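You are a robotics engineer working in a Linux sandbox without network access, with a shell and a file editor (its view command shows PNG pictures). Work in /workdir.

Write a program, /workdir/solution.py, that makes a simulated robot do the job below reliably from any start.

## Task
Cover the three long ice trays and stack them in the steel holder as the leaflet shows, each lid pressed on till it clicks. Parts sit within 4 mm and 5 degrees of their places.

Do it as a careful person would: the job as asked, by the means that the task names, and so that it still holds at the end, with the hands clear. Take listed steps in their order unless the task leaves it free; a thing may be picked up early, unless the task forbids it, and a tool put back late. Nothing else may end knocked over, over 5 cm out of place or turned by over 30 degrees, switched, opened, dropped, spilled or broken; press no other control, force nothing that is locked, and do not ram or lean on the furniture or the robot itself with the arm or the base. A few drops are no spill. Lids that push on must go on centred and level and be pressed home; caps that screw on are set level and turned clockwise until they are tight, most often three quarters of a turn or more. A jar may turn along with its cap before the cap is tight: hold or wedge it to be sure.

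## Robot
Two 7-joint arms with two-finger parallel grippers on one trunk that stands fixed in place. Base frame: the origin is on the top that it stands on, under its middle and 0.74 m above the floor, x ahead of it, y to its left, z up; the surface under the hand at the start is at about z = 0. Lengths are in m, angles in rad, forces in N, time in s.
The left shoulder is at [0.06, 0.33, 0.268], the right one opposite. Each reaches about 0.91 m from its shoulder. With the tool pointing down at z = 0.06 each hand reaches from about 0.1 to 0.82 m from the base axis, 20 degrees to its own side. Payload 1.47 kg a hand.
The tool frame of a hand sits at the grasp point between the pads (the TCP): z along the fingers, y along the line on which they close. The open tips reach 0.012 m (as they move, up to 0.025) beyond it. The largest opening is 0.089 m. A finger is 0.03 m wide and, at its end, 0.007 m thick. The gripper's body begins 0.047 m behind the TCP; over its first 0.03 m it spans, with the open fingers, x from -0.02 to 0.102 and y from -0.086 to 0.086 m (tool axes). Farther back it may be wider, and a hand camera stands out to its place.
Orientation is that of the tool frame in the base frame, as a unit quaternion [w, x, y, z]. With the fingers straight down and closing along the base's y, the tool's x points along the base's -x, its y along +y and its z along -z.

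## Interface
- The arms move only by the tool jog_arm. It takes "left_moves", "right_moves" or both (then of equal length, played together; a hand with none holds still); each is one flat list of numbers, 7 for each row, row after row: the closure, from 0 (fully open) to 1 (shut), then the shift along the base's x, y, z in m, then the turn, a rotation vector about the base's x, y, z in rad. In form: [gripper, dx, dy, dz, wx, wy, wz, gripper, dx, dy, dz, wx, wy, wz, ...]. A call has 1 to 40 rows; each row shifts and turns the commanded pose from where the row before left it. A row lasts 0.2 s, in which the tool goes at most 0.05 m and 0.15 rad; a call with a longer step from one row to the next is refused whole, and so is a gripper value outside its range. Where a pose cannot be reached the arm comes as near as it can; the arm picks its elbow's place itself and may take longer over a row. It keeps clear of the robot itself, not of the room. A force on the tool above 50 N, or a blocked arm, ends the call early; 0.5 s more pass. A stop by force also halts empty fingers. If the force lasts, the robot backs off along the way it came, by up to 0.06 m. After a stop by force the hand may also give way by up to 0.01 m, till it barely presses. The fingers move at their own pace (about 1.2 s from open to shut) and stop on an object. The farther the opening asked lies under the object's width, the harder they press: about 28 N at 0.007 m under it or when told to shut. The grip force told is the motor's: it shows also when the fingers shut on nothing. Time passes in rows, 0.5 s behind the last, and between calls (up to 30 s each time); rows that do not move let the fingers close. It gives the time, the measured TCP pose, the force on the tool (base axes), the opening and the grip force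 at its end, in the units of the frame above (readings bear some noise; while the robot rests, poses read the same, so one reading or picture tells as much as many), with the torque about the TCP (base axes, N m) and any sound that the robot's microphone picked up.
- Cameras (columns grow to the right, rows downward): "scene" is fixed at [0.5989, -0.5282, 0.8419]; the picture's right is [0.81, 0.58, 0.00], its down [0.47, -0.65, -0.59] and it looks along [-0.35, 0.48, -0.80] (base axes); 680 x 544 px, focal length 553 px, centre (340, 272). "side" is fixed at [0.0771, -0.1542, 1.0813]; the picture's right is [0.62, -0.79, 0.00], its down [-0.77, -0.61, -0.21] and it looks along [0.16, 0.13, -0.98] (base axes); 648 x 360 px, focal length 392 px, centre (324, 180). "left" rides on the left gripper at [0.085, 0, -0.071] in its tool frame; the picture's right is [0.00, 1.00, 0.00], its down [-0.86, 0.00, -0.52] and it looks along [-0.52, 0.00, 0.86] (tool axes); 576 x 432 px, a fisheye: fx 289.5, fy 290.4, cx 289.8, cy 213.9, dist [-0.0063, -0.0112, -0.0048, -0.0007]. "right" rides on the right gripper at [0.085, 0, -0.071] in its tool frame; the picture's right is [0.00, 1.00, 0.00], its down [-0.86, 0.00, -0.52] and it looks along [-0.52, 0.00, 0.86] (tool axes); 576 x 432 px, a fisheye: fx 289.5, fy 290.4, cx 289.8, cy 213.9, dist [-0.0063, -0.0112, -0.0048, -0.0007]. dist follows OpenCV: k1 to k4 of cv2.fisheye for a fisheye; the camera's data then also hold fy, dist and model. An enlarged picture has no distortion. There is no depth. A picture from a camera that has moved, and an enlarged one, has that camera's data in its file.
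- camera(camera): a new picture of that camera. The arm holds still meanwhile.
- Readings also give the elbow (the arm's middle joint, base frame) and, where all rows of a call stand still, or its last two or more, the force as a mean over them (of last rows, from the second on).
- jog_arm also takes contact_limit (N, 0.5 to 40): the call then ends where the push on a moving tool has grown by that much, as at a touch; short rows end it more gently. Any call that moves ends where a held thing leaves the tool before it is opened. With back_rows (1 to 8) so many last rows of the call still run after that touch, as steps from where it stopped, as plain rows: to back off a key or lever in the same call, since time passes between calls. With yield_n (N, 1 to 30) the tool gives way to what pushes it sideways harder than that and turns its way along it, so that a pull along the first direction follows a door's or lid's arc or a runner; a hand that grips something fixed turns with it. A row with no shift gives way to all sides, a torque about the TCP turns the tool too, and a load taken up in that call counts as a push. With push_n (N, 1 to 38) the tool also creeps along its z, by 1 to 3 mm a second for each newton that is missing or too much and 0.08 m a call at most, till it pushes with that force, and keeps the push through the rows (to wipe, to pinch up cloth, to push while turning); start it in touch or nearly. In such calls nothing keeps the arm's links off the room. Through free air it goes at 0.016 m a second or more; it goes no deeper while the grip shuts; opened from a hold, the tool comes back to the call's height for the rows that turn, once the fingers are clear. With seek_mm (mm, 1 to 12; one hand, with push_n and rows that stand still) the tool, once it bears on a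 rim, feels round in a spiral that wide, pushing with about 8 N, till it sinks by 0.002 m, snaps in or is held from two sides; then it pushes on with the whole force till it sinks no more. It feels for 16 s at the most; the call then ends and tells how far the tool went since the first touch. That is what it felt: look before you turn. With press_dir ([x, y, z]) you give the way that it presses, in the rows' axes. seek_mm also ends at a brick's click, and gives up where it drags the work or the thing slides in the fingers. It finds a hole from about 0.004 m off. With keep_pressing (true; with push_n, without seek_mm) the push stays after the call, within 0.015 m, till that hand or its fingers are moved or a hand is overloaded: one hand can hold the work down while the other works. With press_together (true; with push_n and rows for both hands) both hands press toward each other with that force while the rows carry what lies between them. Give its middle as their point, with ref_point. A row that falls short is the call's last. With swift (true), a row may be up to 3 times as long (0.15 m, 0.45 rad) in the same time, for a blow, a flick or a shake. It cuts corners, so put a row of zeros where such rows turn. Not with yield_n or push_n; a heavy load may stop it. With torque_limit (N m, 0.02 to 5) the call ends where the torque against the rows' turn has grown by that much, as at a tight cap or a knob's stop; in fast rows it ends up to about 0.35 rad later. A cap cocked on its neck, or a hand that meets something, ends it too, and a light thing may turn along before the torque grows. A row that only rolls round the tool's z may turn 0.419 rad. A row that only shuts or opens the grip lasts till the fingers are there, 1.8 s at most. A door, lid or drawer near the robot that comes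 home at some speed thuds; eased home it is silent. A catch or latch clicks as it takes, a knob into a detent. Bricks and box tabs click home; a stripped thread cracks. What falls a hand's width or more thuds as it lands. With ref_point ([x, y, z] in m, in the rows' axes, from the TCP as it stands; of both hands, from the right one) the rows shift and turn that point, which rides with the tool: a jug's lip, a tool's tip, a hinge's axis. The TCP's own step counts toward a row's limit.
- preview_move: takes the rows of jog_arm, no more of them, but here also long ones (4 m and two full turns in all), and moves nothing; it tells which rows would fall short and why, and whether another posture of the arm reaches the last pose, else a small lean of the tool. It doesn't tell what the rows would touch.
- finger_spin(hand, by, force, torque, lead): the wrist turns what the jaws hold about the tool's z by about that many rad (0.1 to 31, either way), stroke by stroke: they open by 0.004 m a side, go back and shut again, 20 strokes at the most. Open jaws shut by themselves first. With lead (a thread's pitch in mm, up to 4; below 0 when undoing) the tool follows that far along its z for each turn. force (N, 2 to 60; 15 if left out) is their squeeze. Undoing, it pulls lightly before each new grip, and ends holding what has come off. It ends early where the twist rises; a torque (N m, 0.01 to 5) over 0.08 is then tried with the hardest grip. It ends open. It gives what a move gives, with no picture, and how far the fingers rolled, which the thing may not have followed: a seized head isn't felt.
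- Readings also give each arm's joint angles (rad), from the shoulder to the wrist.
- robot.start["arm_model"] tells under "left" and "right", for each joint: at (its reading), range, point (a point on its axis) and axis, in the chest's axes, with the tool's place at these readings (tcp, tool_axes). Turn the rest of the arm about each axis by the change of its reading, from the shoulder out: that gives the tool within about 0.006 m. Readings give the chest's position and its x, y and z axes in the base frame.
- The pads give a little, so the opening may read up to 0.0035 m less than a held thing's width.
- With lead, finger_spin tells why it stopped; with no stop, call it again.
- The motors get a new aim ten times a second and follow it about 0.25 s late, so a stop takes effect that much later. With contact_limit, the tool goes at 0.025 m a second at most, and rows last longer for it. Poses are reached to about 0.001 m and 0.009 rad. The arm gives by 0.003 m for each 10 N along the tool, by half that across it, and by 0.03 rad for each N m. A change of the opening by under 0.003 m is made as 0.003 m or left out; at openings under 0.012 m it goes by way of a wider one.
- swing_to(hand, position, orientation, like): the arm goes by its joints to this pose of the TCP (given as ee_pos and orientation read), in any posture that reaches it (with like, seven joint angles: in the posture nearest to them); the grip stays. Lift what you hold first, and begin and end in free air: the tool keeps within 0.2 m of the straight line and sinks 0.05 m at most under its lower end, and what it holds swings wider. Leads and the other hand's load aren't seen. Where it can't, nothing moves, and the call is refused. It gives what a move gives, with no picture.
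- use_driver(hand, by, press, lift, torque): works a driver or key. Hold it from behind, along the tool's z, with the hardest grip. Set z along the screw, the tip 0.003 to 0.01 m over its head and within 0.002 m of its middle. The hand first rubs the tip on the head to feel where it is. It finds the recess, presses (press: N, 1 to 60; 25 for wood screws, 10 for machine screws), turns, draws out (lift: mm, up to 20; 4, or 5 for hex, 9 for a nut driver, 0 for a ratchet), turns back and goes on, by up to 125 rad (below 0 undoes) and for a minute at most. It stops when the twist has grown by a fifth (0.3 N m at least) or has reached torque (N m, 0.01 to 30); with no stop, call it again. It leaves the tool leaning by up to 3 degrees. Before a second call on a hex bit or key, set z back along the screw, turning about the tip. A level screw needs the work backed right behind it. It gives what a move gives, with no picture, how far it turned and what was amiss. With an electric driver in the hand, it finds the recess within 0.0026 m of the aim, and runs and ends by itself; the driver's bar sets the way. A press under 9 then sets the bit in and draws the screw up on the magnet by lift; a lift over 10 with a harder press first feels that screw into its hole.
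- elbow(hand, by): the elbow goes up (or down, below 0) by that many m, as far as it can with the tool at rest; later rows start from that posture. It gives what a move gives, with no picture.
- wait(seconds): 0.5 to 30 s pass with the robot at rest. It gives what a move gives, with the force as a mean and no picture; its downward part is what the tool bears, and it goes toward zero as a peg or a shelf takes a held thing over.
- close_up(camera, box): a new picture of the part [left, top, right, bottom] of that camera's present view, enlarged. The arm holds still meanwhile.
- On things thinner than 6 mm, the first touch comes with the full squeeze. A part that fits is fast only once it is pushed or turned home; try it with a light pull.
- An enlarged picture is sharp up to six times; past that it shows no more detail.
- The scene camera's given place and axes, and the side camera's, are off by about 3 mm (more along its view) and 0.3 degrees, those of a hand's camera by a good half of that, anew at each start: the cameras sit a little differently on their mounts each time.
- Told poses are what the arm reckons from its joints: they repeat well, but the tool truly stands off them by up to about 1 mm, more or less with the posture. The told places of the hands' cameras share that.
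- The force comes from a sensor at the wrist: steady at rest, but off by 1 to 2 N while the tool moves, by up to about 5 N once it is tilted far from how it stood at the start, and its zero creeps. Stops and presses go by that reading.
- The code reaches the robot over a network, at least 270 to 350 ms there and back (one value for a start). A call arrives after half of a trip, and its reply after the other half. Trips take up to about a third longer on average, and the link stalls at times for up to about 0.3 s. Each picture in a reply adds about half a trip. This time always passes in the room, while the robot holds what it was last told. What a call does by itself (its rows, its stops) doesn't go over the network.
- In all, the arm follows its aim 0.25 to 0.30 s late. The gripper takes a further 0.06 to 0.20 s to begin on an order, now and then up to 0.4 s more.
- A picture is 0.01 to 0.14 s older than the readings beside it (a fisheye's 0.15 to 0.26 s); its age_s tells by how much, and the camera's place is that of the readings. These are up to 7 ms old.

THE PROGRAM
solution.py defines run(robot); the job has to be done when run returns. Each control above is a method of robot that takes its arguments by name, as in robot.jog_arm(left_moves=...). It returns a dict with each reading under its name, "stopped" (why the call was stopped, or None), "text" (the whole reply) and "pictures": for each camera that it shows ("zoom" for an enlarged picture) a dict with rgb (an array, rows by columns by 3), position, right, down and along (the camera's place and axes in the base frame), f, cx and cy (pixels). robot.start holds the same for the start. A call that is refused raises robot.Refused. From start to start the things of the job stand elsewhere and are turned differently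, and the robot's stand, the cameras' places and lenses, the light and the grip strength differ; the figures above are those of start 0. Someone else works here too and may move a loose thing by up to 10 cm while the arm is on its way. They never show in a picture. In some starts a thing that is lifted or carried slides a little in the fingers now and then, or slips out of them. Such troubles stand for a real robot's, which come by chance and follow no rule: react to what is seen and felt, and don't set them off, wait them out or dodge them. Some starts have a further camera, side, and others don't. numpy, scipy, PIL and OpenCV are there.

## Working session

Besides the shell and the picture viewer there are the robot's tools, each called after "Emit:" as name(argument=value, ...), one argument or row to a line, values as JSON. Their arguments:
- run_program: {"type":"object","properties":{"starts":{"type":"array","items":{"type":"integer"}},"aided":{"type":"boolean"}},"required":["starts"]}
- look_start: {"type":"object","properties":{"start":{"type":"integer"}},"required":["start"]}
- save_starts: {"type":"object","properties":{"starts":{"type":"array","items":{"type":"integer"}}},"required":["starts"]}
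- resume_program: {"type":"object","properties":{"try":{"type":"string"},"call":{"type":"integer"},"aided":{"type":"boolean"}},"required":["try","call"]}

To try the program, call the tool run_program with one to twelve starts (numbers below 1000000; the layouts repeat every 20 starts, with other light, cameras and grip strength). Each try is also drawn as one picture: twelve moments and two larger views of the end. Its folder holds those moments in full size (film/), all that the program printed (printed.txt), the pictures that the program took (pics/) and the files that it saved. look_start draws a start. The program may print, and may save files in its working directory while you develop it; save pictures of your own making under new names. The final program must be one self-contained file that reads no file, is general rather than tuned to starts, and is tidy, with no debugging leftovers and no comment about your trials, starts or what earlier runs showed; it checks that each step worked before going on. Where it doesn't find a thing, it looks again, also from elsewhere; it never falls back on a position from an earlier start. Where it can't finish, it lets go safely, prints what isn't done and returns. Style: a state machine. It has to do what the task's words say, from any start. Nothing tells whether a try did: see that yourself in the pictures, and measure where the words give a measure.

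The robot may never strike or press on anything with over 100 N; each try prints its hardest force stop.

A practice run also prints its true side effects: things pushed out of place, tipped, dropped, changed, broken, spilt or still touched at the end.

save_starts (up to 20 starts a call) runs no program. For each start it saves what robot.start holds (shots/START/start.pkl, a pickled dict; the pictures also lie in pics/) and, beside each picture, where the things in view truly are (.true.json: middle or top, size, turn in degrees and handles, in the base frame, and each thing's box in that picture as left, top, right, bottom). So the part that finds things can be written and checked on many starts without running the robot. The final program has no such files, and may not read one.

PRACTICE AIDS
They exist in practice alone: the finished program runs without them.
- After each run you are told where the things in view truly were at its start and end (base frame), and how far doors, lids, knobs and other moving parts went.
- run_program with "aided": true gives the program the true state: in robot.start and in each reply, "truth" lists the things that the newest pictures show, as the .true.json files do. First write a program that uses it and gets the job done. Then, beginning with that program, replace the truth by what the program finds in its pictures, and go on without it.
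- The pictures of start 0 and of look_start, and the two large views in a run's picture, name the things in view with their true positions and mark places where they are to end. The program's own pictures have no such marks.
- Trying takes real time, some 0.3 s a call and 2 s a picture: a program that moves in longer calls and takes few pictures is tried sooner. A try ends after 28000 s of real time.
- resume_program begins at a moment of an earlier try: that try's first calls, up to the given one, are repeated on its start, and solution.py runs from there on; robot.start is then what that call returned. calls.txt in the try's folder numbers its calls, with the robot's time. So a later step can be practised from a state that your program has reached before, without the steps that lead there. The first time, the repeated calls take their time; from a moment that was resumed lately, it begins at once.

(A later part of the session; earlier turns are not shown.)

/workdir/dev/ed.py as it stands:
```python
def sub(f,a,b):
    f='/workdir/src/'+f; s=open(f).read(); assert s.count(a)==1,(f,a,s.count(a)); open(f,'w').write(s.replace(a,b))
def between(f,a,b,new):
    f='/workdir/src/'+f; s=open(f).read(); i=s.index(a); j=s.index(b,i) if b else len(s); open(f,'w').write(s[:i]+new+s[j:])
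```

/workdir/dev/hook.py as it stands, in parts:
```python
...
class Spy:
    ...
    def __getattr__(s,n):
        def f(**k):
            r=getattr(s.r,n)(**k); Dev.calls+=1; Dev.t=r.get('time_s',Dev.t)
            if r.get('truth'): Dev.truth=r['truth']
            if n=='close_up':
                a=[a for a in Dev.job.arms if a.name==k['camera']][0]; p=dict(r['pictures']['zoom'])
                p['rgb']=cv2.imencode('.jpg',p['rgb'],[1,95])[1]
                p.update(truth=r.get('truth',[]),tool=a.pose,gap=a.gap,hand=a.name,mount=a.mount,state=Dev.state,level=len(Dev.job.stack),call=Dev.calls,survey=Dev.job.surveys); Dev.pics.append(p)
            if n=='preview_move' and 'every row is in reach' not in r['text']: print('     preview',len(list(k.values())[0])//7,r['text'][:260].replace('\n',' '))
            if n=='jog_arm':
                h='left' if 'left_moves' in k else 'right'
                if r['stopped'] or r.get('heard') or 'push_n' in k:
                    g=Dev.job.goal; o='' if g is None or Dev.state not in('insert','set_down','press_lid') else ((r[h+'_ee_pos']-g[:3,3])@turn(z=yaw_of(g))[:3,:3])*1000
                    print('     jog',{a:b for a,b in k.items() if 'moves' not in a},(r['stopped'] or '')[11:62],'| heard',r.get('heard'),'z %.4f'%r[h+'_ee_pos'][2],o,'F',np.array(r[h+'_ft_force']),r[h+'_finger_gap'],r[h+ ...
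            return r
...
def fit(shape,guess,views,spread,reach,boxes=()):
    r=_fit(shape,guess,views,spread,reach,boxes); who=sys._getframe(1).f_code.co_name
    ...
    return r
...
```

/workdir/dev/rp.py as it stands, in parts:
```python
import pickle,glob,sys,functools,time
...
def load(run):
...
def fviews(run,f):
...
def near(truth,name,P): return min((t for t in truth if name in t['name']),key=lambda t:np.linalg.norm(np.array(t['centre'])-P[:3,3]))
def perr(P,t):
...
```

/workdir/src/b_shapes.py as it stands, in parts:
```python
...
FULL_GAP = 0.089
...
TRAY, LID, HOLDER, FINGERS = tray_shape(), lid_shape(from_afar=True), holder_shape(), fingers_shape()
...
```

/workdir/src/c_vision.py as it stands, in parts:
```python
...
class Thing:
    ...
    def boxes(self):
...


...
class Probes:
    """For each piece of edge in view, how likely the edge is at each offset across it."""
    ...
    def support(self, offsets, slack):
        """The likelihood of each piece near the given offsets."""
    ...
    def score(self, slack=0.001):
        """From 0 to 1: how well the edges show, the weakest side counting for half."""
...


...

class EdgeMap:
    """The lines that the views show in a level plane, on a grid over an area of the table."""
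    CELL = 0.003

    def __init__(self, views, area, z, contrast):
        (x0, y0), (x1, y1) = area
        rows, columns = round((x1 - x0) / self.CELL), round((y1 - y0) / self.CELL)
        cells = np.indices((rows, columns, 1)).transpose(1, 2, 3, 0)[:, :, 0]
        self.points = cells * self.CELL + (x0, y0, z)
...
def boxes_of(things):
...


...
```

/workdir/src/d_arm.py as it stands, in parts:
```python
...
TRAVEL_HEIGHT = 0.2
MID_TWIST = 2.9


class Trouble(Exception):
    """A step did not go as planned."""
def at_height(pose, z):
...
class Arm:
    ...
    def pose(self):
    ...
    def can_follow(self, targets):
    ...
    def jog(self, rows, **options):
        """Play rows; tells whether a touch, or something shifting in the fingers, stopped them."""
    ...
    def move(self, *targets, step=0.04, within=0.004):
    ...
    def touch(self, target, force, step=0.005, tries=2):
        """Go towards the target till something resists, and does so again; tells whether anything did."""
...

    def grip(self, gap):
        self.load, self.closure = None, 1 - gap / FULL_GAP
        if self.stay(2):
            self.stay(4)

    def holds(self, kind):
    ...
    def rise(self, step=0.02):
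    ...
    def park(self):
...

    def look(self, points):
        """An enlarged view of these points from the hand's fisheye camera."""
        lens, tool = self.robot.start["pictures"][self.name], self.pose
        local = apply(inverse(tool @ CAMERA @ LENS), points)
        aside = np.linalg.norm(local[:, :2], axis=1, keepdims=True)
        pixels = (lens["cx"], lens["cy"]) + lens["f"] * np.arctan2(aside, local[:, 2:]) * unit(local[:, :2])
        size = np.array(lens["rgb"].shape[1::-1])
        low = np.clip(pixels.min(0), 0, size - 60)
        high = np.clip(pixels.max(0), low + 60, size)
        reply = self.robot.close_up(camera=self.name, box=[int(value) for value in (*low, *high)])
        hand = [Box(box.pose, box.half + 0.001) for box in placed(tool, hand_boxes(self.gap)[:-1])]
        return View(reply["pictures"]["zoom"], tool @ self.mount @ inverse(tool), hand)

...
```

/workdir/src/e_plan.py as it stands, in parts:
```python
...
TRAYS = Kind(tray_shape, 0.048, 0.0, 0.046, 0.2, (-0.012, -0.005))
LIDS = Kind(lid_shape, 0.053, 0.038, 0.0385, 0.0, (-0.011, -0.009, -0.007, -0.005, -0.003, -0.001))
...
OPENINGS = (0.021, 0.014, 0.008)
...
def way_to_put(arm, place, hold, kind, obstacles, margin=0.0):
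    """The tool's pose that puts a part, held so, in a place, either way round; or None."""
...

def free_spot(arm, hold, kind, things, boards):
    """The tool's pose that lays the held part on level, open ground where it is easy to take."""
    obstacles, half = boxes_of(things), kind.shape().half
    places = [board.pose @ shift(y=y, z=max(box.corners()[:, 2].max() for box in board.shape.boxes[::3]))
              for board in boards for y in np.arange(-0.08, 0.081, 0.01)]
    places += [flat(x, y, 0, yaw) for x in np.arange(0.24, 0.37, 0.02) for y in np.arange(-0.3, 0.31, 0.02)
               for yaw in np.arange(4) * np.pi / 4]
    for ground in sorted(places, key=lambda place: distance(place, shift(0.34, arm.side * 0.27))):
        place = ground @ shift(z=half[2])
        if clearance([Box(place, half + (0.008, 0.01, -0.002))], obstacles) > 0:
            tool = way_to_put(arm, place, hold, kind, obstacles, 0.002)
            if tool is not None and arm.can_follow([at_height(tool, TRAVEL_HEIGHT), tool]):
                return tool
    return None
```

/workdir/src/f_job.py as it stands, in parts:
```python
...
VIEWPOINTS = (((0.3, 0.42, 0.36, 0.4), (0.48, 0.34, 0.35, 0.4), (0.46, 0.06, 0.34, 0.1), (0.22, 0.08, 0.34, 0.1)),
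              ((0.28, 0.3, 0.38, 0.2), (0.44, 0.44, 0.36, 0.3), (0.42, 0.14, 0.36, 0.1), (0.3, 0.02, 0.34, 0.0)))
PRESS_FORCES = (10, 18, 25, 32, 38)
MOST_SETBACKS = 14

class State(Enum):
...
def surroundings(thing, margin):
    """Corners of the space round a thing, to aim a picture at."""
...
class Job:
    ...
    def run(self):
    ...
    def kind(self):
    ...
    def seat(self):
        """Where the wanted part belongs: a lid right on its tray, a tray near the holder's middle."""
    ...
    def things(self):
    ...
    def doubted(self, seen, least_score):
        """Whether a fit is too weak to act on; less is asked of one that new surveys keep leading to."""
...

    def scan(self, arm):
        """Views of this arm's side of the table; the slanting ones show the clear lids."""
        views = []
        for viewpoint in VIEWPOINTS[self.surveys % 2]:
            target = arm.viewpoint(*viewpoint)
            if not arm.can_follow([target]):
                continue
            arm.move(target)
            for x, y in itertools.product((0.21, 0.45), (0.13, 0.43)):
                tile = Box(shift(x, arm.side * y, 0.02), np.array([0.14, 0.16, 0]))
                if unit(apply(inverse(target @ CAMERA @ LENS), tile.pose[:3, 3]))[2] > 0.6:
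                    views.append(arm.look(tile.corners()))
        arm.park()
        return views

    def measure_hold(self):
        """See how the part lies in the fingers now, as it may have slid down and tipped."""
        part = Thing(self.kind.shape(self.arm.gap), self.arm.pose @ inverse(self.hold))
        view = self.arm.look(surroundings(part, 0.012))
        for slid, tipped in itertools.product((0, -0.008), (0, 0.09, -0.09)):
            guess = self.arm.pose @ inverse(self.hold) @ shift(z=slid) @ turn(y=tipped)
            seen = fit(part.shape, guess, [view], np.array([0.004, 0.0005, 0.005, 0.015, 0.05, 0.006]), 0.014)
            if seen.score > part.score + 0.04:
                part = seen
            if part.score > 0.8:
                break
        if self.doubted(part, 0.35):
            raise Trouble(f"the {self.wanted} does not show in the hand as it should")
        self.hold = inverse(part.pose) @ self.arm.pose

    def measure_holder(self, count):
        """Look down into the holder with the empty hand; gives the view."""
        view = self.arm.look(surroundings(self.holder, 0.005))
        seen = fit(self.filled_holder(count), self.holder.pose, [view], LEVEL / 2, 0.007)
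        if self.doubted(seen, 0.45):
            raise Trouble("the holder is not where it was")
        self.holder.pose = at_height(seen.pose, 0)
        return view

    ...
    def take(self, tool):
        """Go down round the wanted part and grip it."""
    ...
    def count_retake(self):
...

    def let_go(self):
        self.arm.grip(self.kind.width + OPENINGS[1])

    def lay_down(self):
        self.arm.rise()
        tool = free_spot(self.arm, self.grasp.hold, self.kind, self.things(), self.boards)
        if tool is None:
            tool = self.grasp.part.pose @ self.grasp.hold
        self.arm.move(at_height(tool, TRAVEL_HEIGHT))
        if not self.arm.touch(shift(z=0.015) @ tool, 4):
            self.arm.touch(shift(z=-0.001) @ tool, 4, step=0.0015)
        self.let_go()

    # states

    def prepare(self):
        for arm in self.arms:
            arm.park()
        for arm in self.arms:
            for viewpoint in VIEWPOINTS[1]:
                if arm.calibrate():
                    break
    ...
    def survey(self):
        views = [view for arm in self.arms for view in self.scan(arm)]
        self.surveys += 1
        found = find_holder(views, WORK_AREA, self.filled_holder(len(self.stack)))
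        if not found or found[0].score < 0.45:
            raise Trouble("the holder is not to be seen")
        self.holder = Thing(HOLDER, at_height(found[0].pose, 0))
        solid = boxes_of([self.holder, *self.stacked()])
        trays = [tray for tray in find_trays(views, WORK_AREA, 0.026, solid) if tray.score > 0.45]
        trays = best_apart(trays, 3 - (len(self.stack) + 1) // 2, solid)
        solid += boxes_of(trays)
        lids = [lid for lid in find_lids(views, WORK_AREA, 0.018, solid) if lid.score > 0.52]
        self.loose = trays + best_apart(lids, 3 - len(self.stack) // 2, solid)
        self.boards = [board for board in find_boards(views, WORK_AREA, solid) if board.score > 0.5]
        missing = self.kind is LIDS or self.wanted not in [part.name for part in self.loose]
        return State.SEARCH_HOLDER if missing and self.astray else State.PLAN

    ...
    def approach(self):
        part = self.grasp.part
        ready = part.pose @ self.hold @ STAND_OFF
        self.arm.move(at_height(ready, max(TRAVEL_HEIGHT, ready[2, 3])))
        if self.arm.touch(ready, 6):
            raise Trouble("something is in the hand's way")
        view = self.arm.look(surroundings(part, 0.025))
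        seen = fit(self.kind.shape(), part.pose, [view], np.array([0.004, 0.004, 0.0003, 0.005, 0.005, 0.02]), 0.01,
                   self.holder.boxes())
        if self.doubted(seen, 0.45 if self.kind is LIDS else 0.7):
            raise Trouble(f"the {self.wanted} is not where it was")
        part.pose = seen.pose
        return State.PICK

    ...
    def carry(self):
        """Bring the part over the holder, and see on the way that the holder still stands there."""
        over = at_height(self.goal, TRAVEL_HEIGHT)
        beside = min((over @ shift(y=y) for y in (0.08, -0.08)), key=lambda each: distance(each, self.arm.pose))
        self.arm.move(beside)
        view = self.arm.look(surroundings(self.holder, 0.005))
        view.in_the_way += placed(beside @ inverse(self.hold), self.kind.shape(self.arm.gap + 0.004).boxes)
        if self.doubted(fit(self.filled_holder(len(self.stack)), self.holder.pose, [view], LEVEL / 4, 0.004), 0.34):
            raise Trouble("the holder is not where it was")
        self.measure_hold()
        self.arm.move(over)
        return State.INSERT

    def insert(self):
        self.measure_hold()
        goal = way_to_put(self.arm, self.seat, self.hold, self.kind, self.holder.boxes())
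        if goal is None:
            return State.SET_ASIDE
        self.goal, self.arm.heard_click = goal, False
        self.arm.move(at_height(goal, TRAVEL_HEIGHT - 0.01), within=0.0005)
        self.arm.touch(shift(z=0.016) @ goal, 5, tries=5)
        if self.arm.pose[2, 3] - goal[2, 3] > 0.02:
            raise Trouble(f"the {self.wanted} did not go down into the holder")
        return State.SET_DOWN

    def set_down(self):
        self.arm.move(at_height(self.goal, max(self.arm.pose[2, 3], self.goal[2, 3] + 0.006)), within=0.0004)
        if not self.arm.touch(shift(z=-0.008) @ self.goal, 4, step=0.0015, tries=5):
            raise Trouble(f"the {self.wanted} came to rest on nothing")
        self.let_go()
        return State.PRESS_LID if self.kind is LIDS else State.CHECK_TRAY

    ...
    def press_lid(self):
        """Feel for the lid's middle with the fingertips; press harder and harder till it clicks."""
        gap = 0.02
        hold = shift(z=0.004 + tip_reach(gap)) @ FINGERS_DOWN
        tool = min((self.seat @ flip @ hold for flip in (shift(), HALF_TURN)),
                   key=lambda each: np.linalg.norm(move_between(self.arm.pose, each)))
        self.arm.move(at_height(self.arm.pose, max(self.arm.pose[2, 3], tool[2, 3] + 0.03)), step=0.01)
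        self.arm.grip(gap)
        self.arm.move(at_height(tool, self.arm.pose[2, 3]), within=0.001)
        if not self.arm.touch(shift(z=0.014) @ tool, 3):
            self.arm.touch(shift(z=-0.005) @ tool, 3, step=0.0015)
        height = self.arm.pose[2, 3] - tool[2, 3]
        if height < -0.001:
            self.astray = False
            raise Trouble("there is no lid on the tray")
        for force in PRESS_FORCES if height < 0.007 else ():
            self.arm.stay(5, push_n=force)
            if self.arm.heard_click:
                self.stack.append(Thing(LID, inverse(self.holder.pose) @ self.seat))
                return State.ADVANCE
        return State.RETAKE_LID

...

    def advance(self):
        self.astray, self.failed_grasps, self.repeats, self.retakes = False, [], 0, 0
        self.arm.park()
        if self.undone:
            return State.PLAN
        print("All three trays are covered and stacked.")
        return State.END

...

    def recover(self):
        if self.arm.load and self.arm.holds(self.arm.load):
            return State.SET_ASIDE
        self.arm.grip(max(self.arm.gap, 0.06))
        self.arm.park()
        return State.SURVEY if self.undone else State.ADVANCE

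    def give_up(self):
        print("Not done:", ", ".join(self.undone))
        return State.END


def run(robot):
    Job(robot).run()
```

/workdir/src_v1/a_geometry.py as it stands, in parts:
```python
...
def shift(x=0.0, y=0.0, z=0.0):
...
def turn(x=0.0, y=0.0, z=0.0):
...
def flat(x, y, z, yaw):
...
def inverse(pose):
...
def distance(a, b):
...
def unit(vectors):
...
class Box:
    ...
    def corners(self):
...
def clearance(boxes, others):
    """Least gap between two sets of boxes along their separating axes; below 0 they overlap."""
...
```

```bash
cd /workdir/dev && cat > mh.py <<'E'
import sys; sys.path.insert(0,'/workdir/dev')
from rp import *
from multiprocessing import Pool
cv2.setNumThreads(1)
def fit_held(shape,guess,tips,view):
    part=Thing(shape,guess)
    for tipped,slid in itertools.product(sorted(np.arange(-0.5,0.51,0.1),key=abs),(0,-0.009)):
        start=shift(z=slid)@tips@turn(y=tipped)@inverse(tips)@guess
        seen=fit(shape,start,[view],np.array([0.003,0.0005,0.005,0.015,0.05,0.006]),0.012)
        if seen.score>part.score+0.04: part=seen
        if part.score>0.8: break
    return part
def K(v): return np.array([[v.focal,0,v.centre[0]],[0,v.focal,v.centre[1]],[0,0,1]])
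def one(run):
    out=[];last=None;seen=set()
    for f in load(run)[1]:
        if f['who']!='measure_hold' or f['views'][0][0] in seen: continue
        seen.add(f['views'][0][0]); v=fviews(run,f)[0]; tool=v.p['tool']; lid=f['name']=='milky'
        sh=(lid_shape if lid else tray_shape)(f['width']); g=f['guess']; t=near(f['truth'],f['name'],g); st=v.p['state']
        if st=='insert' and last and last[2]==f['level'] and abs(last[3]-f['width'])<0.003:
            g=tool@last[1]
            if lid:
                u=last[0]; H=K(v)@(inverse(v.pose)@tool@inverse(u.p['tool'])@u.pose)[:3,:3]@np.linalg.inv(K(u))
                v.log=np.maximum(v.log,cv2.warpPerspective(u.log,H,v.log.shape[1::-1]))
        r=fit_held(sh,g,tool@shift(z=0.018),v); e=perr(r.pose,t)
        last=(v,inverse(tool)@r.pose,f['level'],f['width']) if st=='carry' else None
        P=Probes(sh,r.pose,[v],0.003); s=P.support(np.zeros(len(P.sides)),.001)
        out.append((run,f['level'],st,lid,r.score,e,np.bincount(P.sides,s)/np.maximum(1,np.bincount(P.sides))))
    load.cache_clear(); return out
if __name__=='__main__':
    with Pool(2) as p: R=sum(p.map(one,[d.split('/')[-1] for a in sys.argv[1:] for d in sorted(glob.glob(f'/workdir/runs/{a}*'))]),[])
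    for r in R:
        if r[4]<0.65 or abs(r[5][0])>2.2 or abs(abs(r[5][5])-r[5][6])>2.5: print(*r[:4],'%.2f'%r[4],*r[5:])
    for lid in (0,1):
        for st in('carry','insert'):
            A=np.array([[r[4],*r[5][:3]] for r in R if r[3]==lid and r[2]==st and r[4]>0.5]); print(lid,st,len(A),np.percentile(A[:,0],[0,10,50]),A[:,1:].mean(0),A[:,1:].std(0))
E
python3 mh.py 017 018 019
```

```text
017_start20 5 insert True 0.92 [ 0.64 -1.21 -2.2  -0.62  0.03  0.29  5.  ] [0.96 0.98 0.   0.92 0.96 0.88]
017_start21 3 insert True 0.81 [-4.35  0.92 -1.59  0.32  0.07  0.27  1.  ] [0.99 0.8  0.   0.78 1.   0.98]
017_start22 1 insert True 0.92 [-3.86  0.32 -4.54  0.68 -0.12  1.73  4.  ] [0.98 0.9  0.   0.96 0.97]
017_start23 5 insert True 0.75 [  5.9   -0.67  -7.29   2.48   0.13 -26.5    9.  ] [0.   0.69 0.68 0.98 0.   0.78]
017_start25 3 insert True 0.87 [ 2.61  0.77 -2.64  0.48 -0.14 -0.29  1.  ] [0.97 0.99 0.   0.83 1.   0.99]
018_start26 5 carry True 0.83 [ -0.33  -0.45  -1.68  -0.38  -0.2    3.89 179.  ] [0.99 0.79 0.   0.93 0.92 0.88]
018_start26 5 insert True 0.78 [ -0.56  -1.22  -3.74  -0.61  -0.05   4.99 179.  ] [0.98 0.72 0.   0.97 0.89 0.96]
018_start26 5 insert True 0.98 [  2.16   0.1   -1.59   0.21   0.04  -0.22 179.  ] [0.99 0.99 0.   0.98 0.97 0.97]
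018_start26 5 insert True 0.91 [ -0.02   0.21  -1.93   0.55   0.04  -1.12 178.  ] [0.88 0.96 0.   0.95 0.9  0.91]
018_start26 5 insert True 0.84 [  0.01   0.2   -1.71   0.22   0.32  -0.24 180.  ] [0.98 0.97 0.   0.79 0.99 0.92]
018_start30 1 insert True 0.96 [-4.85 -0.37 -3.97  0.29 -0.02 -1.15  0.  ] [0.98 0.97 0.   0.99 0.99 0.94]
018_start30 1 carry True 0.97 [ 0.21 -0.24 -2.6   0.29 -0.24 -0.45  8.  ] [0.96 0.98 0.   0.99 0.99 1.  ]
018_start31 1 insert True 0.73 [ 0.55 -0.09  3.85  0.06  0.03 -0.37  4.  ] [0.   0.92 0.88 0.65 0.93 0.97]
018_start32 3 carry True 0.82 [ -0.84  -0.12   2.39  -0.39   0.1    1.93 177.  ] [0.99 0.81 0.   0.8  0.99 0.9 ]
018_start32 3 insert True 0.84 [ -1.09  -0.09   2.36  -0.51  -0.13   2.06 178.  ] [1.   0.97 0.   0.79 0.99 0.91]
018_start32 3 insert True 0.97 [ -0.58  -0.26  -2.27   0.08   0.2   -0.11 179.  ] [0.99 0.99 0.   1.   0.99 0.96]
018_start32 3 insert True 0.99 [ -1.38  -0.12  -2.33   0.    -0.02  -0.08 180.  ] [1.   0.99 0.   1.   0.99 0.99]
018_start32 3 insert True 0.98 [ -1.46   0.12  -1.38  -0.17   0.1   -0.16 179.  ] [1.   0.99 0.   1.   1.   0.98]
019_start26 5 carry True 0.33 [-31.31  -0.89  -0.64  -0.19  -0.03   0.48   1.  ] [0.   0.69 0.   0.86 0.98 0.15]
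019_start26 5 insert True 0.85 [-11.24   0.51  -2.07  -0.36   0.19  -1.49   1.  ] [0.75 0.97 0.   0.99 0.96]
019_start27 3 carry True 0.36 [-16.44   0.85  39.83  -0.4   -0.2  -30.74  63.  ] [0.29 0.36 0.   0.45 0.66]
019_start31 5 carry True 0.96 [ 0.51  0.21 -3.85 -0.03 -0.07 -0.74  4.  ] [0.95 0.97 0.   0.99 1.  ]
019_start31 5 insert True 0.94 [-0.07  0.37 -3.44  0.05  0.39 -0.53  4.  ] [0.93 0.96 0.   0.95 1.  ]
0 carry 50 [0.8  0.86 0.9 ] [ 0.51  0.17 -0.1 ] [0.61 0.45 0.46]
0 insert 63 [0.84 0.86 0.89] [ 0.59  0.12 -0.08] [0.73 0.48 0.44]
1 carry 47 [0.81 0.83 0.9 ] [-0.02  0.12 -1.32] [0.78 0.45 1.07]
1 insert 75 [0.73 0.82 0.88] [-0.21  0.13 -1.57] [1.9  0.5  1.62]
```

```bash
cd /workdir && sed -n 176,190p runs/019_start37/calls.txt | cut -c1-330; ls runs/019_start37/film | head -20
```

```text
176 298.5 s jog_arm
177 299.6 s jog_arm
178 300.7 s jog_arm
179 301.8 s jog_arm
180 305.2 s jog_arm
181 306.6 s jog_arm
182 308.3 s jog_arm
183 308.6 s preview_move
184 311.5 s jog_arm
185 318.4 s jog_arm
186 320.8 s jog_arm
187 322.4 s jog_arm
188 324.9 s jog_arm
189 325.2 s preview_move
190 326.3 s jog_arm
00_0s.png
01_25s.png
02_78s.png
03_104s.png
04_137s.png
05_175s.png
06_249s.png
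07_318s.png
08_399s.png
09_499s.png
10_704s.png
11_771s.png
```

```bash
cd /workdir && python3 -c "
import cv2
a=cv2.imread('runs/019_start37/film/07_318s.png'); print(a.shape); cv2.imwrite('/tmp/m.png',cv2.resize(a,None,fx=1.5,fy=1.5))"
```

```text
(400, 640, 3)
```

View /tmp/m.png

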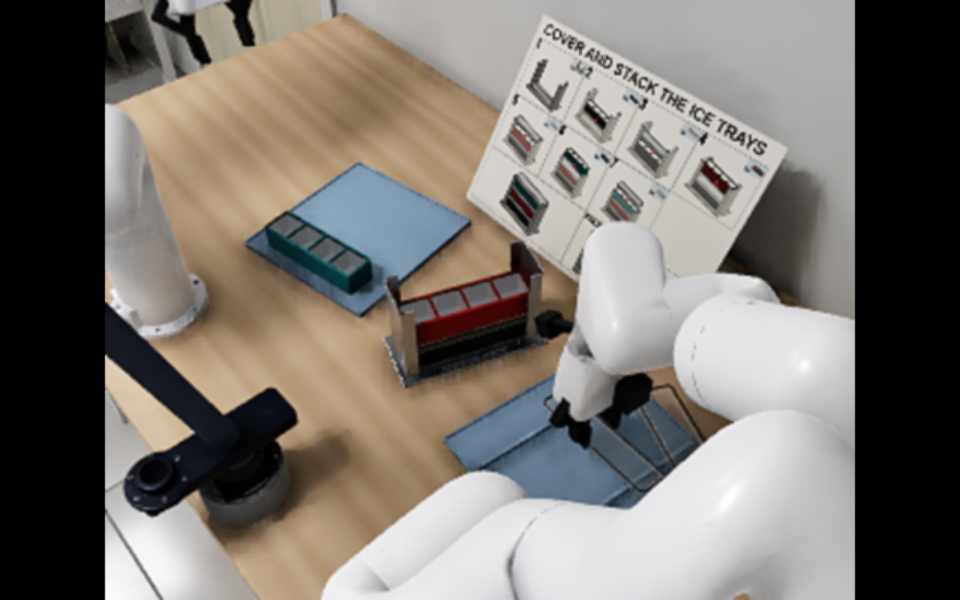

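```bash
cd /workdir && rm -rf src_v2 && cp -r src src_v2 && cd dev && python3 - <<'E'
from ed import *
sub('c_vision.py','''class EdgeMap:''','''def fit_held(shape, guess, view, fingertips):
    """Fit a part between the fingers, where it may have slid down and tipped."""
    best = Thing(shape, guess)
    for tipped, slid in itertools.product(sorted(np.linspace(-0.5, 0.5, 11), key=abs), (0, 0.009)):
        start = shift(z=-slid) @ fingertips @ turn(y=tipped) @ inverse(fingertips) @ guess
        seen = fit(shape, start, [view], np.array([0.003, 0.0005, 0.005, 0.015, 0.05, 0.006]), 0.012)
        if seen.score > best.score + 0.04:
            best = seen
        if best.score > 0.8:
            break
    return best


class EdgeMap:''')
between('f_job.py','    def measure_hold(self):','    def measure_holder(','''    def look_at_load(self):
        """The held part as it should lie in the fingers, and a view of it."""
        part = Thing(self.kind.shape(self.arm.gap), self.arm.pose @ inverse(self.hold))
        return part, self.arm.look(surroundings(part, 0.015))

    def measure_hold(self):
        part, view = self.look_at_load()
        seen = fit_held(part.shape, part.pose, view, self.arm.pose @ shift(z=0.018))
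        if self.doubted(seen, 0.65):
            raise Trouble(f"the {self.wanted} does not show in the hand as it should")
        self.hold = inverse(seen.pose) @ self.arm.pose

''')
between('f_job.py','    def lay_down(self):','    # states','''    def lay_down(self):
        """Lower the held part on a slant, so that it comes to lie flat even if its longer end hangs."""
        self.arm.rise(step=0.01)
        tool = free_spot(self.arm, (self.hold, self.grasp.hold), self.kind, self.things(), self.boards)
        if tool is None:
            tool = self.grasp.part.pose @ self.grasp.hold
        overhang = np.clip(3 * inverse(self.grasp.hold)[0, 3], -0.05, 0.05)
        self.arm.move(at_height(tool @ shift(x=overhang), TRAVEL_HEIGHT))
        self.arm.touch(shift(z=0.015) @ tool, 4)
        self.arm.touch(shift(z=-0.001) @ tool, 4, step=0.0015, tries=1)
        self.let_go()
        self.astray = False

''')
sub('f_job.py','lid.score > 0.52]','lid.score > 0.48]')
sub('f_job.py','0.45 if self.kind is LIDS else 0.7','0.43 if self.kind is LIDS else 0.7')
between('f_job.py','''        self.measure_hold()
        self.arm.move(over)''','    def set_down(self):','''        self.measure_hold()
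        goal = way_to_put(self.arm, self.seat, self.hold, self.kind, self.holder.boxes())
        if goal is None or not self.arm.can_follow([at_height(goal, TRAVEL_HEIGHT), goal]):
            raise Trouble(f"the {self.wanted} has shifted too far in the fingers")
        self.goal = goal
        height = max(TRAVEL_HEIGHT, goal[2, 3] - self.seat[2, 3] + self.kind.shape().half[2] + 0.15)
        self.arm.move(at_height(shift(*(beside - over)[:3, 3]) @ goal, height))
        self.arm.move(at_height(goal, height), within=0.0005)
        return State.INSERT

    def insert(self):
        part, view = self.look_at_load()
        if self.retakes < 2 and Probes(part.shape, part.pose, [view], 0.003).score() < 0.5:
            self.count_retake()
            return State.CARRY
        self.arm.heard_click = False
        self.arm.touch(shift(z=0.016) @ self.goal, 5, tries=5)
        if self.arm.pose[2, 3] - self.goal[2, 3] > 0.02:
            raise Trouble(f"the {self.wanted} did not go down into the holder")
        return State.SET_DOWN

''')
between('f_job.py','''        if height < -0.001:''','    def advance(self):','''        if height < -0.002:
            self.report_bare_tray()
        if height < 0.004 and self.arm.press_till_click():
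            self.stack.append(Thing(LID, inverse(self.holder.pose) @ self.seat))
            return State.ADVANCE
        self.hold = self.grasp.hold
        self.goal = way_to_put(self.arm, shift(z=height) @ self.seat, self.hold, self.kind, [])
        return State.RETAKE_LID

    def retake_lid(self):
        """Lift a lid that does not go home out of the holder, to put it in anew."""
        self.count_retake()
        self.arm.rise()
        self.arm.grip(self.kind.width + OPENINGS[0])
        self.arm.move(at_height(self.goal, TRAVEL_HEIGHT))
        self.take(self.goal)
        if abs(self.arm.gap - TRAYS.held_gap) < 0.003:
            self.let_go()
            self.report_bare_tray()
        self.arm.rise(step=0.01)
        return State.CARRY

''')
sub('f_job.py','''    def let_go(self):''','''    def report_bare_tray(self):
        self.astray = False
        raise Trouble("there is no lid on the tray")

    def let_go(self):''')
sub('f_job.py','PRESS_FORCES = (10, 18, 25, 32, 38)\n','')
sub('d_arm.py','MID_TWIST = 2.9\n','MID_TWIST = 2.9\nPRESS_FORCES = (0, 10, 18, 25, 32, 38)\nPRESS_DRIFT = 0.00012    # m that the arm bends outward for each N that it presses down\n')
sub('d_arm.py','''    def grip(self, gap):''','''    def press_till_click(self):
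        """Press straight down, harder and harder; tells whether a click came."""
        inward = unit((self.foot - self.pose[:3, 3]) * (1, 1, 0))
        for before, force in zip(PRESS_FORCES, PRESS_FORCES[1:]):
            against_drift = [self.closure, *inward * PRESS_DRIFT * (force - before) / 3, 0, 0, 0]
            self.jog([against_drift] * 3 + [[self.closure, 0, 0, 0, 0, 0, 0]] * 2, push_n=force)
            if self.heard_click:
                return True
        return False

    def grip(self, gap):''')
between('f_job.py','    def recover(self):','def run(robot):','''    def recover(self):
        if self.arm.load and self.arm.holds(self.arm.load):
            return State.SET_ASIDE
        self.arm.withdraw()
        return State.SURVEY if self.undone else State.ADVANCE

    def give_up(self):
        steps = [self.lay_down] if self.arm.load and self.arm.holds(self.arm.load) else []
        for step in (*steps, *(arm.withdraw for arm in self.arms)):
            try:
                step()
            except (Trouble, self.robot.Refused) as trouble:
                print(f"give_up: {trouble}")
        print("Not done:", ", ".join(self.undone))
        return State.END


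''')
sub('d_arm.py','''    def look(self, points):''','''    def withdraw(self):
        """Free the fingers and park; shut fingers may be inside a part, so they open only afterwards."""
        self.load = None
        if 0.025 < self.gap < 0.06:
            self.grip(0.063)
        self.park()
        self.grip(FULL_GAP)

    def look(self, points):''')
between('e_plan.py','def free_spot(',None,'''def free_spot(arm, likely_holds, kind, things, boards):
    """The tool's pose that lays the held part on level, open ground where it is easy to take."""
    obstacles, half = boxes_of(things), kind.shape().half
    places = [board.pose @ shift(y=y, z=max(box.corners()[:, 2].max() for box in board.shape.boxes[::3]))
              for board in boards for y in np.arange(-0.08, 0.081, 0.01)]
    places += [flat(x, y, 0, yaw) for x in np.arange(0.24, 0.37, 0.02) for y in np.arange(-0.3, 0.31, 0.02)
               for yaw in np.arange(4) * np.pi / 4]
    places.sort(key=lambda place: distance(place, shift(0.34, arm.side * 0.27)))
    for hold, ground in itertools.product(likely_holds, places):
        place = ground @ shift(z=half[2])
        if clearance([Box(place, half + (0.008, 0.01, -0.002))], obstacles) > 0:
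            tool = way_to_put(arm, place, hold, kind, obstacles, 0.002)
            if tool is not None and arm.can_follow([at_height(tool, TRAVEL_HEIGHT), tool]):
                return tool
    return None
''')
sub('f_job.py','''        views = [view for arm in self.arms for view in self.scan(arm)]
        self.surveys += 1
''','''        viewpoints = VIEWPOINTS[self.surveys % 2]
        self.surveys += 1
        views = [view for arm in self.arms for view in self.scan(arm, viewpoints)]
''')
sub('f_job.py','''    def scan(self, arm):
        """Views of this arm's side of the table; the slanting ones show the clear lids."""
        views = []
        for viewpoint in VIEWPOINTS[self.surveys % 2]:
''','''    def scan(self, arm, viewpoints):
        """Views of this arm's side of the table; the slanting ones show the clear lids."""
        self.arm, views = arm, []
        for viewpoint in viewpoints:
''')
E
sed -i "s/survey=Dev.job.surveys)/survey=Dev.job.surveys-1)/" hook.py
cd .. && ./build.sh dev/hook.py && sed -n '/def carry/,/def set_down/p' src/f_job.py
```

```text
    def carry(self):
        """Bring the part over the holder, and see on the way that the holder still stands there."""
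        over = at_height(self.goal, TRAVEL_HEIGHT)
        beside = min((over @ shift(y=y) for y in (0.08, -0.08)), key=lambda each: distance(each, self.arm.pose))
        self.arm.move(beside)
        view = self.arm.look(surroundings(self.holder, 0.005))
        view.in_the_way += placed(beside @ inverse(self.hold), self.kind.shape(self.arm.gap + 0.004).boxes)
        if self.doubted(fit(self.filled_holder(len(self.stack)), self.holder.pose, [view], LEVEL / 4, 0.004), 0.34):
            raise Trouble("the holder is not where it was")
        self.measure_hold()
        goal = way_to_put(self.arm, self.seat, self.hold, self.kind, self.holder.boxes())
        if goal is None or not self.arm.can_follow([at_height(goal, TRAVEL_HEIGHT), goal]):
            raise Trouble(f"the {self.wanted} has shifted too far in the fingers")
        self.goal = goal
        height = max(TRAVEL_HEIGHT, goal[2, 3] - self.seat[2, 3] + self.kind.shape().half[2] + 0.15)
        self.arm.move(at_height(shift(*(beside - over)[:3, 3]) @ goal, height))
        self.arm.move(at_height(goal, height), within=0.0005)
        return State.INSERT

    def insert(self):
        part, view = self.look_at_load()
        if self.retakes < 2 and Probes(part.shape, part.pose, [view], 0.003).score() < 0.5:
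            self.count_retake()
            return State.CARRY
        self.arm.heard_click = False
        self.arm.touch(shift(z=0.016) @ self.goal, 5, tries=5)
        if self.arm.pose[2, 3] - self.goal[2, 3] > 0.02:
            raise Trouble(f"the {self.wanted} did not go down into the holder")
        return State.SET_DOWN

    def set_down(self):
```

Emit:
run_program(
  starts=[38,39,40,41,42,43,44,45,22,30],
  aided=true,
)

```text
start 38: the program ran to its end; ended at 487 s after 285 calls; force stops 0; side effects: none; picture: runs/020_start38/film.png
truly, at the start (base frame, m): steel freezer holder middle [0.327, 0.047, 0.065], turned 31.0 degrees; long black ice tray middle [0.319, 0.329, 0.028], turned -102.0 degrees; long red ice tray middle [0.4, 0.312, 0.028], turned -102.0 degrees; long teal ice tray middle [0.238, 0.345, 0.028], turned -102.0 degrees; long milky lid middle [0.271, -0.237, 0.022], turned -99.0 degrees; long milky lid middle [0.353, -0.249, 0.022], turned -99.0 degrees; long milky lid middle [0.469, -0.263, 0.019], turned -95.0 degrees; blue lid board middle [0.353, -0.249, 0.008], turned -99.0 degrees; blue tray board middle [0.319, 0.329, 0.006], turned -102.0 degrees; ice tray leaflet middle [0.623, 0.029, 0.133], turned -90.0 degrees
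truly, at the end (base frame, m): steel freezer holder middle [0.327, 0.047, 0.065], turned 31.0 degrees; long black ice tray middle [0.328, 0.048, 0.028], turned -149.0 degrees; long red ice tray middle [0.329, 0.048, 0.071], turned -149.0 degrees; long teal ice tray middle [0.328, 0.048, 0.113], turned -149.0 degrees; long milky lid middle [0.329, 0.048, 0.089], turned -149.0 degrees; long milky lid middle [0.328, 0.048, 0.047], turned -149.0 degrees; long milky lid middle [0.328, 0.048, 0.132], turned -149.0 degrees; blue tray board middle [0.319, 0.329, 0.006], turned -102.0 degrees; blue lid board middle [0.353, -0.249, 0.008], turned -99.0 degrees

start 39: the program ran to its end; ended at 476 s after 278 calls; force stops 0; side effects: none; picture: runs/020_start39/film.png
truly, at the start (base frame, m): steel freezer holder middle [0.285, 0.013, 0.065], turned 19.0 degrees; long black ice tray middle [0.332, 0.298, 0.028], turned 101.0 degrees; long red ice tray middle [0.409, 0.301, 0.028], turned -81.0 degrees; long teal ice tray middle [0.252, 0.258, 0.028], turned -69.0 degrees; long milky lid middle [0.24, -0.228, 0.016], turned 91.0 degrees; long milky lid middle [0.35, -0.392, 0.02], turned 90.0 degrees; long milky lid middle [0.451, -0.228, 0.02], turned -74.0 degrees; blue lid board middle [0.358, -0.307, 0.008], turned -89.0 degrees; ice tray leaflet middle [0.616, -0.025, 0.133], turned -89.0 degrees; blue tray board middle [0.327, 0.289, 0.006], turned -81.0 degrees
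truly, at the end (base frame, m): steel freezer holder middle [0.285, 0.013, 0.065], turned 19.0 degrees; long black ice tray middle [0.286, 0.013, 0.028], turned -162.0 degrees; long red ice tray middle [0.286, 0.013, 0.071], turned 18.0 degrees; long teal ice tray middle [0.285, 0.012, 0.113], turned -161.0 degrees; long milky lid middle [0.285, 0.012, 0.132], turned 19.0 degrees; long milky lid middle [0.286, 0.013, 0.047], turned -162.0 degrees; long milky lid middle [0.286, 0.013, 0.089], turned -162.0 degrees; blue lid board middle [0.357, -0.307, 0.007], turned -89.0 degrees; blue tray board middle [0.327, 0.289, 0.006], turned -81.0 degrees

start 40: the program ran to its end; ended at 676 s after 411 calls; force stops 0; side effects: none; picture: runs/020_start40/film.png
truly, at the start (base frame, m): steel freezer holder middle [0.349, 0.049, 0.065], turned 84.0 degrees; long black ice tray middle [0.333, 0.313, 0.028], turned -94.0 degrees; long red ice tray middle [0.415, 0.307, 0.028], turned -94.0 degrees; long teal ice tray middle [0.25, 0.318, 0.028], turned -94.0 degrees; long milky lid middle [0.224, -0.212, 0.015], turned 92.0 degrees; long milky lid middle [0.353, -0.271, 0.022], turned -79.0 degrees; long milky lid middle [0.435, -0.256, 0.022], turned -79.0 degrees; ice tray leaflet middle [0.62, 0.007, 0.133], turned -89.0 degrees; blue lid board middle [0.353, -0.271, 0.008], turned -79.0 degrees; blue tray board middle [0.333, 0.313, 0.006], turned -94.0 degrees
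truly, at the end (base frame, m): steel freezer holder middle [0.349, 0.048, 0.065], turned 84.0 degrees; long black ice tray middle [0.349, 0.048, 0.028], turned -95.0 degrees; long red ice tray middle [0.35, 0.049, 0.071], turned -95.0 degrees; long teal ice tray middle [0.35, 0.048, 0.113], turned -96.0 degrees; long milky lid middle [0.35, 0.048, 0.132], turned 85.0 degrees; long milky lid middle [0.35, 0.049, 0.089], turned -96.0 degrees; long milky lid middle [0.349, 0.048, 0.047], turned -95.0 degrees; blue tray board middle [0.333, 0.313, 0.006], turned -94.0 degrees; blue lid board middle [0.353, -0.271, 0.008], turned -79.0 degrees

start 41: the program ran to its end; ended at 482 s after 278 calls; force stops 0; side effects: none; picture: runs/020_start41/film.png
truly, at the start (base frame, m): steel freezer holder middle [0.323, 0.095, 0.065], turned -95.0 degrees; long black ice tray middle [0.264, 0.381, 0.028], turned -97.0 degrees; long red ice tray middle [0.346, 0.371, 0.028], turned -97.0 degrees; long teal ice tray middle [0.181, 0.39, 0.028], turned -97.0 degrees; long milky lid middle [0.175, -0.121, 0.014], turned 54.0 degrees; long milky lid middle [0.294, -0.21, 0.022], turned -98.0 degrees; long milky lid middle [0.376, -0.221, 0.022], turned -98.0 degrees; blue lid board middle [0.294, -0.21, 0.008], turned -98.0 degrees; ice tray leaflet middle [0.565, 0.105, 0.133], turned -89.0 degrees; blue tray board middle [0.264, 0.381, 0.006], turned -97.0 degrees
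truly, at the end (base frame, m): steel freezer holder middle [0.323, 0.095, 0.065], turned -95.0 degrees; long black ice tray middle [0.323, 0.095, 0.028], turned -95.0 degrees; long red ice tray middle [0.324, 0.095, 0.071], turned 85.0 degrees; long teal ice tray middle [0.325, 0.094, 0.113], turned -95.0 degrees; long milky lid middle [0.325, 0.094, 0.132], turned 86.0 degrees; long milky lid middle [0.324, 0.095, 0.089], turned -95.0 degrees; long milky lid middle [0.323, 0.095, 0.047], turned -95.0 degrees; blue tray board middle [0.264, 0.381, 0.006], turned -97.0 degrees; blue lid board middle [0.296, -0.212, 0.008], turned -98.0 degrees

start 42: the program ran to its end; ended at 478 s after 275 calls; force stops 0; side effects: none; picture: runs/020_start42/film.png
truly, at the start (base frame, m): steel freezer holder middle [0.377, -0.014, 0.065], turned 38.0 degrees; long black ice tray middle [0.365, 0.247, 0.028], turned -95.0 degrees; long red ice tray middle [0.447, 0.24, 0.028], turned -95.0 degrees; long teal ice tray middle [0.282, 0.254, 0.028], turned -95.0 degrees; long milky lid middle [0.231, -0.253, 0.02], turned -60.0 degrees; long milky lid middle [0.347, -0.331, 0.02], turned 95.0 degrees; long milky lid middle [0.445, -0.222, 0.019], turned 104.0 degrees; blue lid board middle [0.338, -0.294, 0.008], turned -88.0 degrees; blue tray board middle [0.365, 0.247, 0.006], turned -95.0 degrees; ice tray leaflet middle [0.615, -0.02, 0.133], turned -90.0 degrees
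truly, at the end (base frame, m): steel freezer holder middle [0.377, -0.014, 0.065], turned 38.0 degrees; long black ice tray middle [0.377, -0.014, 0.028], turned -142.0 degrees; long red ice tray middle [0.378, -0.014, 0.071], turned -142.0 degrees; long teal ice tray middle [0.377, -0.013, 0.113], turned -142.0 degrees; long milky lid middle [0.377, -0.013, 0.132], turned -141.0 degrees; long milky lid middle [0.377, -0.014, 0.047], turned 38.0 degrees; long milky lid middle [0.378, -0.014, 0.089], turned 38.0 degrees; blue lid board middle [0.338, -0.294, 0.008], turned -88.0 degrees; blue tray board middle [0.365, 0.247, 0.006], turned -95.0 degrees

start 43: the program ran to its end; ended at 483 s after 285 calls; force stops 0; side effects: none; picture: runs/020_start43/film.png
truly, at the start (base frame, m): steel freezer holder middle [0.327, 0.034, 0.065], turned -41.0 degrees; long black ice tray middle [0.307, 0.314, 0.028], turned -103.0 degrees; long red ice tray middle [0.388, 0.295, 0.028], turned -103.0 degrees; long teal ice tray middle [0.227, 0.333, 0.028], turned -103.0 degrees; long milky lid middle [0.228, -0.231, 0.019], turned 117.0 degrees; long milky lid middle [0.357, -0.247, 0.022], turned -87.0 degrees; long milky lid middle [0.446, -0.179, 0.019], turned 87.0 degrees; blue tray board middle [0.307, 0.314, 0.006], turned -103.0 degrees; ice tray leaflet middle [0.609, 0.023, 0.133], turned -92.0 degrees; blue lid board middle [0.357, -0.247, 0.008], turned -87.0 degrees
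truly, at the end (base frame, m): steel freezer holder middle [0.327, 0.034, 0.065], turned -41.0 degrees; long black ice tray middle [0.328, 0.034, 0.028], turned -40.0 degrees; long red ice tray middle [0.327, 0.035, 0.071], turned -41.0 degrees; long teal ice tray middle [0.327, 0.035, 0.113], turned -41.0 degrees; long milky lid middle [0.327, 0.035, 0.132], turned -41.0 degrees; long milky lid middle [0.328, 0.034, 0.047], turned -40.0 degrees; long milky lid middle [0.327, 0.035, 0.089], turned 139.0 degrees; blue tray board middle [0.307, 0.314, 0.006], turned -103.0 degrees; blue lid board middle [0.352, -0.247, 0.008], turned -86.0 degrees

start 44: the program ran to its end; ended at 526 s after 304 calls; force stops 0; side effects: none; picture: runs/020_start44/film.png
truly, at the start (base frame, m): steel freezer holder middle [0.308, -0.026, 0.065], turned 168.0 degrees; long black ice tray middle [0.333, 0.236, 0.028], turned -101.0 degrees; long red ice tray middle [0.415, 0.221, 0.028], turned -101.0 degrees; long teal ice tray middle [0.252, 0.252, 0.028], turned -101.0 degrees; long milky lid middle [0.227, -0.259, 0.019], turned -111.0 degrees; long milky lid middle [0.34, -0.318, 0.022], turned -88.0 degrees; long milky lid middle [0.423, -0.314, 0.022], turned -88.0 degrees; ice tray leaflet middle [0.614, -0.097, 0.133], turned -93.0 degrees; blue tray board middle [0.333, 0.236, 0.006], turned -101.0 degrees; blue lid board middle [0.34, -0.318, 0.008], turned -88.0 degrees
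truly, at the end (base frame, m): steel freezer holder middle [0.308, -0.026, 0.065], turned 168.0 degrees; long black ice tray middle [0.308, -0.026, 0.028], turned -12.0 degrees; long red ice tray middle [0.309, -0.026, 0.071], turned -12.0 degrees; long teal ice tray middle [0.31, -0.026, 0.113], turned -12.0 degrees; long milky lid middle [0.31, -0.026, 0.132], turned -12.0 degrees; long milky lid middle [0.308, -0.026, 0.047], turned 168.0 degrees; long milky lid middle [0.309, -0.026, 0.089], turned 168.0 degrees; blue lid board middle [0.34, -0.317, 0.008], turned -88.0 degrees; blue tray board middle [0.333, 0.236, 0.006], turned -101.0 degrees

start 45: the program ran to its end; ended at 704 s after 442 calls; force stops 0; side effects: none; picture: runs/020_start45/film.png
truly, at the start (base frame, m): steel freezer holder middle [0.278, 0.051, 0.065], turned 111.0 degrees; long black ice tray middle [0.348, 0.339, 0.028], turned -76.0 degrees; long red ice tray middle [0.428, 0.359, 0.028], turned -76.0 degrees; long teal ice tray middle [0.267, 0.319, 0.028], turned -76.0 degrees; long milky lid middle [0.217, -0.254, 0.017], turned 26.0 degrees; long milky lid middle [0.351, -0.255, 0.022], turned -101.0 degrees; long milky lid middle [0.433, -0.271, 0.022], turned -101.0 degrees; blue lid board middle [0.351, -0.255, 0.008], turned -101.0 degrees; ice tray leaflet middle [0.623, 0.03, 0.133], turned -90.0 degrees; blue tray board middle [0.348, 0.339, 0.006], turned -76.0 degrees
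truly, at the end (base frame, m): steel freezer holder middle [0.279, 0.051, 0.065], turned 111.0 degrees; long black ice tray middle [0.279, 0.052, 0.028], turned -69.0 degrees; long red ice tray middle [0.279, 0.053, 0.071], turned -69.0 degrees; long teal ice tray middle [0.28, 0.053, 0.113], turned -69.0 degrees; long milky lid middle [0.28, 0.053, 0.132], turned 111.0 degrees; long milky lid middle [0.279, 0.052, 0.047], turned -69.0 degrees; long milky lid middle [0.279, 0.053, 0.089], turned -69.0 degrees; blue tray board middle [0.348, 0.339, 0.006], turned -76.0 degrees; blue lid board middle [0.35, -0.255, 0.008], turned -101.0 degrees

start 22: the program ran to its end; ended at 510 s after 288 calls; force stops 0; side effects: none; picture: runs/020_start22/film.png
truly, at the start (base frame, m): steel freezer holder middle [0.377, -0.014, 0.065], turned 38.0 degrees; long black ice tray middle [0.364, 0.247, 0.028], turned -95.0 degrees; long red ice tray middle [0.447, 0.24, 0.028], turned -95.0 degrees; long teal ice tray middle [0.282, 0.255, 0.028], turned -95.0 degrees; long milky lid middle [0.231, -0.253, 0.02], turned -60.0 degrees; long milky lid middle [0.347, -0.331, 0.02], turned 95.0 degrees; long milky lid middle [0.446, -0.221, 0.019], turned 104.0 degrees; blue tray board middle [0.364, 0.247, 0.006], turned -95.0 degrees; blue lid board middle [0.338, -0.294, 0.008], turned -88.0 degrees; ice tray leaflet middle [0.615, -0.02, 0.133], turned -90.0 degrees
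truly, at the end (base frame, m): steel freezer holder middle [0.377, -0.014, 0.065], turned 38.0 degrees; long black ice tray middle [0.377, -0.014, 0.028], turned -141.0 degrees; long red ice tray middle [0.377, -0.014, 0.071], turned -141.0 degrees; long teal ice tray middle [0.378, -0.014, 0.113], turned -141.0 degrees; long milky lid middle [0.378, -0.014, 0.132], turned -141.0 degrees; long milky lid middle [0.377, -0.014, 0.047], turned 39.0 degrees; long milky lid middle [0.377, -0.014, 0.089], turned -141.0 degrees; blue lid board middle [0.338, -0.294, 0.008], turned -88.0 degrees; blue tray board middle [0.364, 0.247, 0.006], turned -95.0 degrees

start 30: the program ran to its end; ended at 744 s after 459 calls; force stops 0; side effects: none; picture: runs/020_start30/film.png
truly, at the start (base frame, m): steel freezer holder middle [0.383, -0.094, 0.065], turned -1.0 degrees; long black ice tray middle [0.331, 0.158, 0.028], turned -81.0 degrees; long red ice tray middle [0.413, 0.171, 0.028], turned -81.0 degrees; long teal ice tray middle [0.249, 0.145, 0.028], turned -81.0 degrees; long milky lid middle [0.253, -0.295, 0.022], turned -112.0 degrees; long milky lid middle [0.33, -0.326, 0.022], turned -112.0 degrees; long milky lid middle [0.433, -0.415, 0.018], turned 97.0 degrees; blue lid board middle [0.33, -0.326, 0.008], turned -112.0 degrees; ice tray leaflet middle [0.607, -0.104, 0.133], turned -90.0 degrees; blue tray board middle [0.331, 0.158, 0.006], turned -81.0 degrees
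truly, at the end (base frame, m): steel freezer holder middle [0.383, -0.094, 0.065], turned -1.0 degrees; long black ice tray middle [0.384, -0.094, 0.028], turned -1.0 degrees; long red ice tray middle [0.383, -0.094, 0.071], turned -1.0 degrees; long teal ice tray middle [0.382, -0.094, 0.113], turned -1.0 degrees; long milky lid middle [0.383, -0.094, 0.089], turned 179.0 degrees; long milky lid middle [0.384, -0.094, 0.047], turned 179.0 degrees; long milky lid middle [0.382, -0.094, 0.132], turned 179.0 degrees; blue lid board middle [0.33, -0.326, 0.008], turned -112.0 degrees; blue tray board middle [0.331, 0.158, 0.006], turned -81.0 degrees
```

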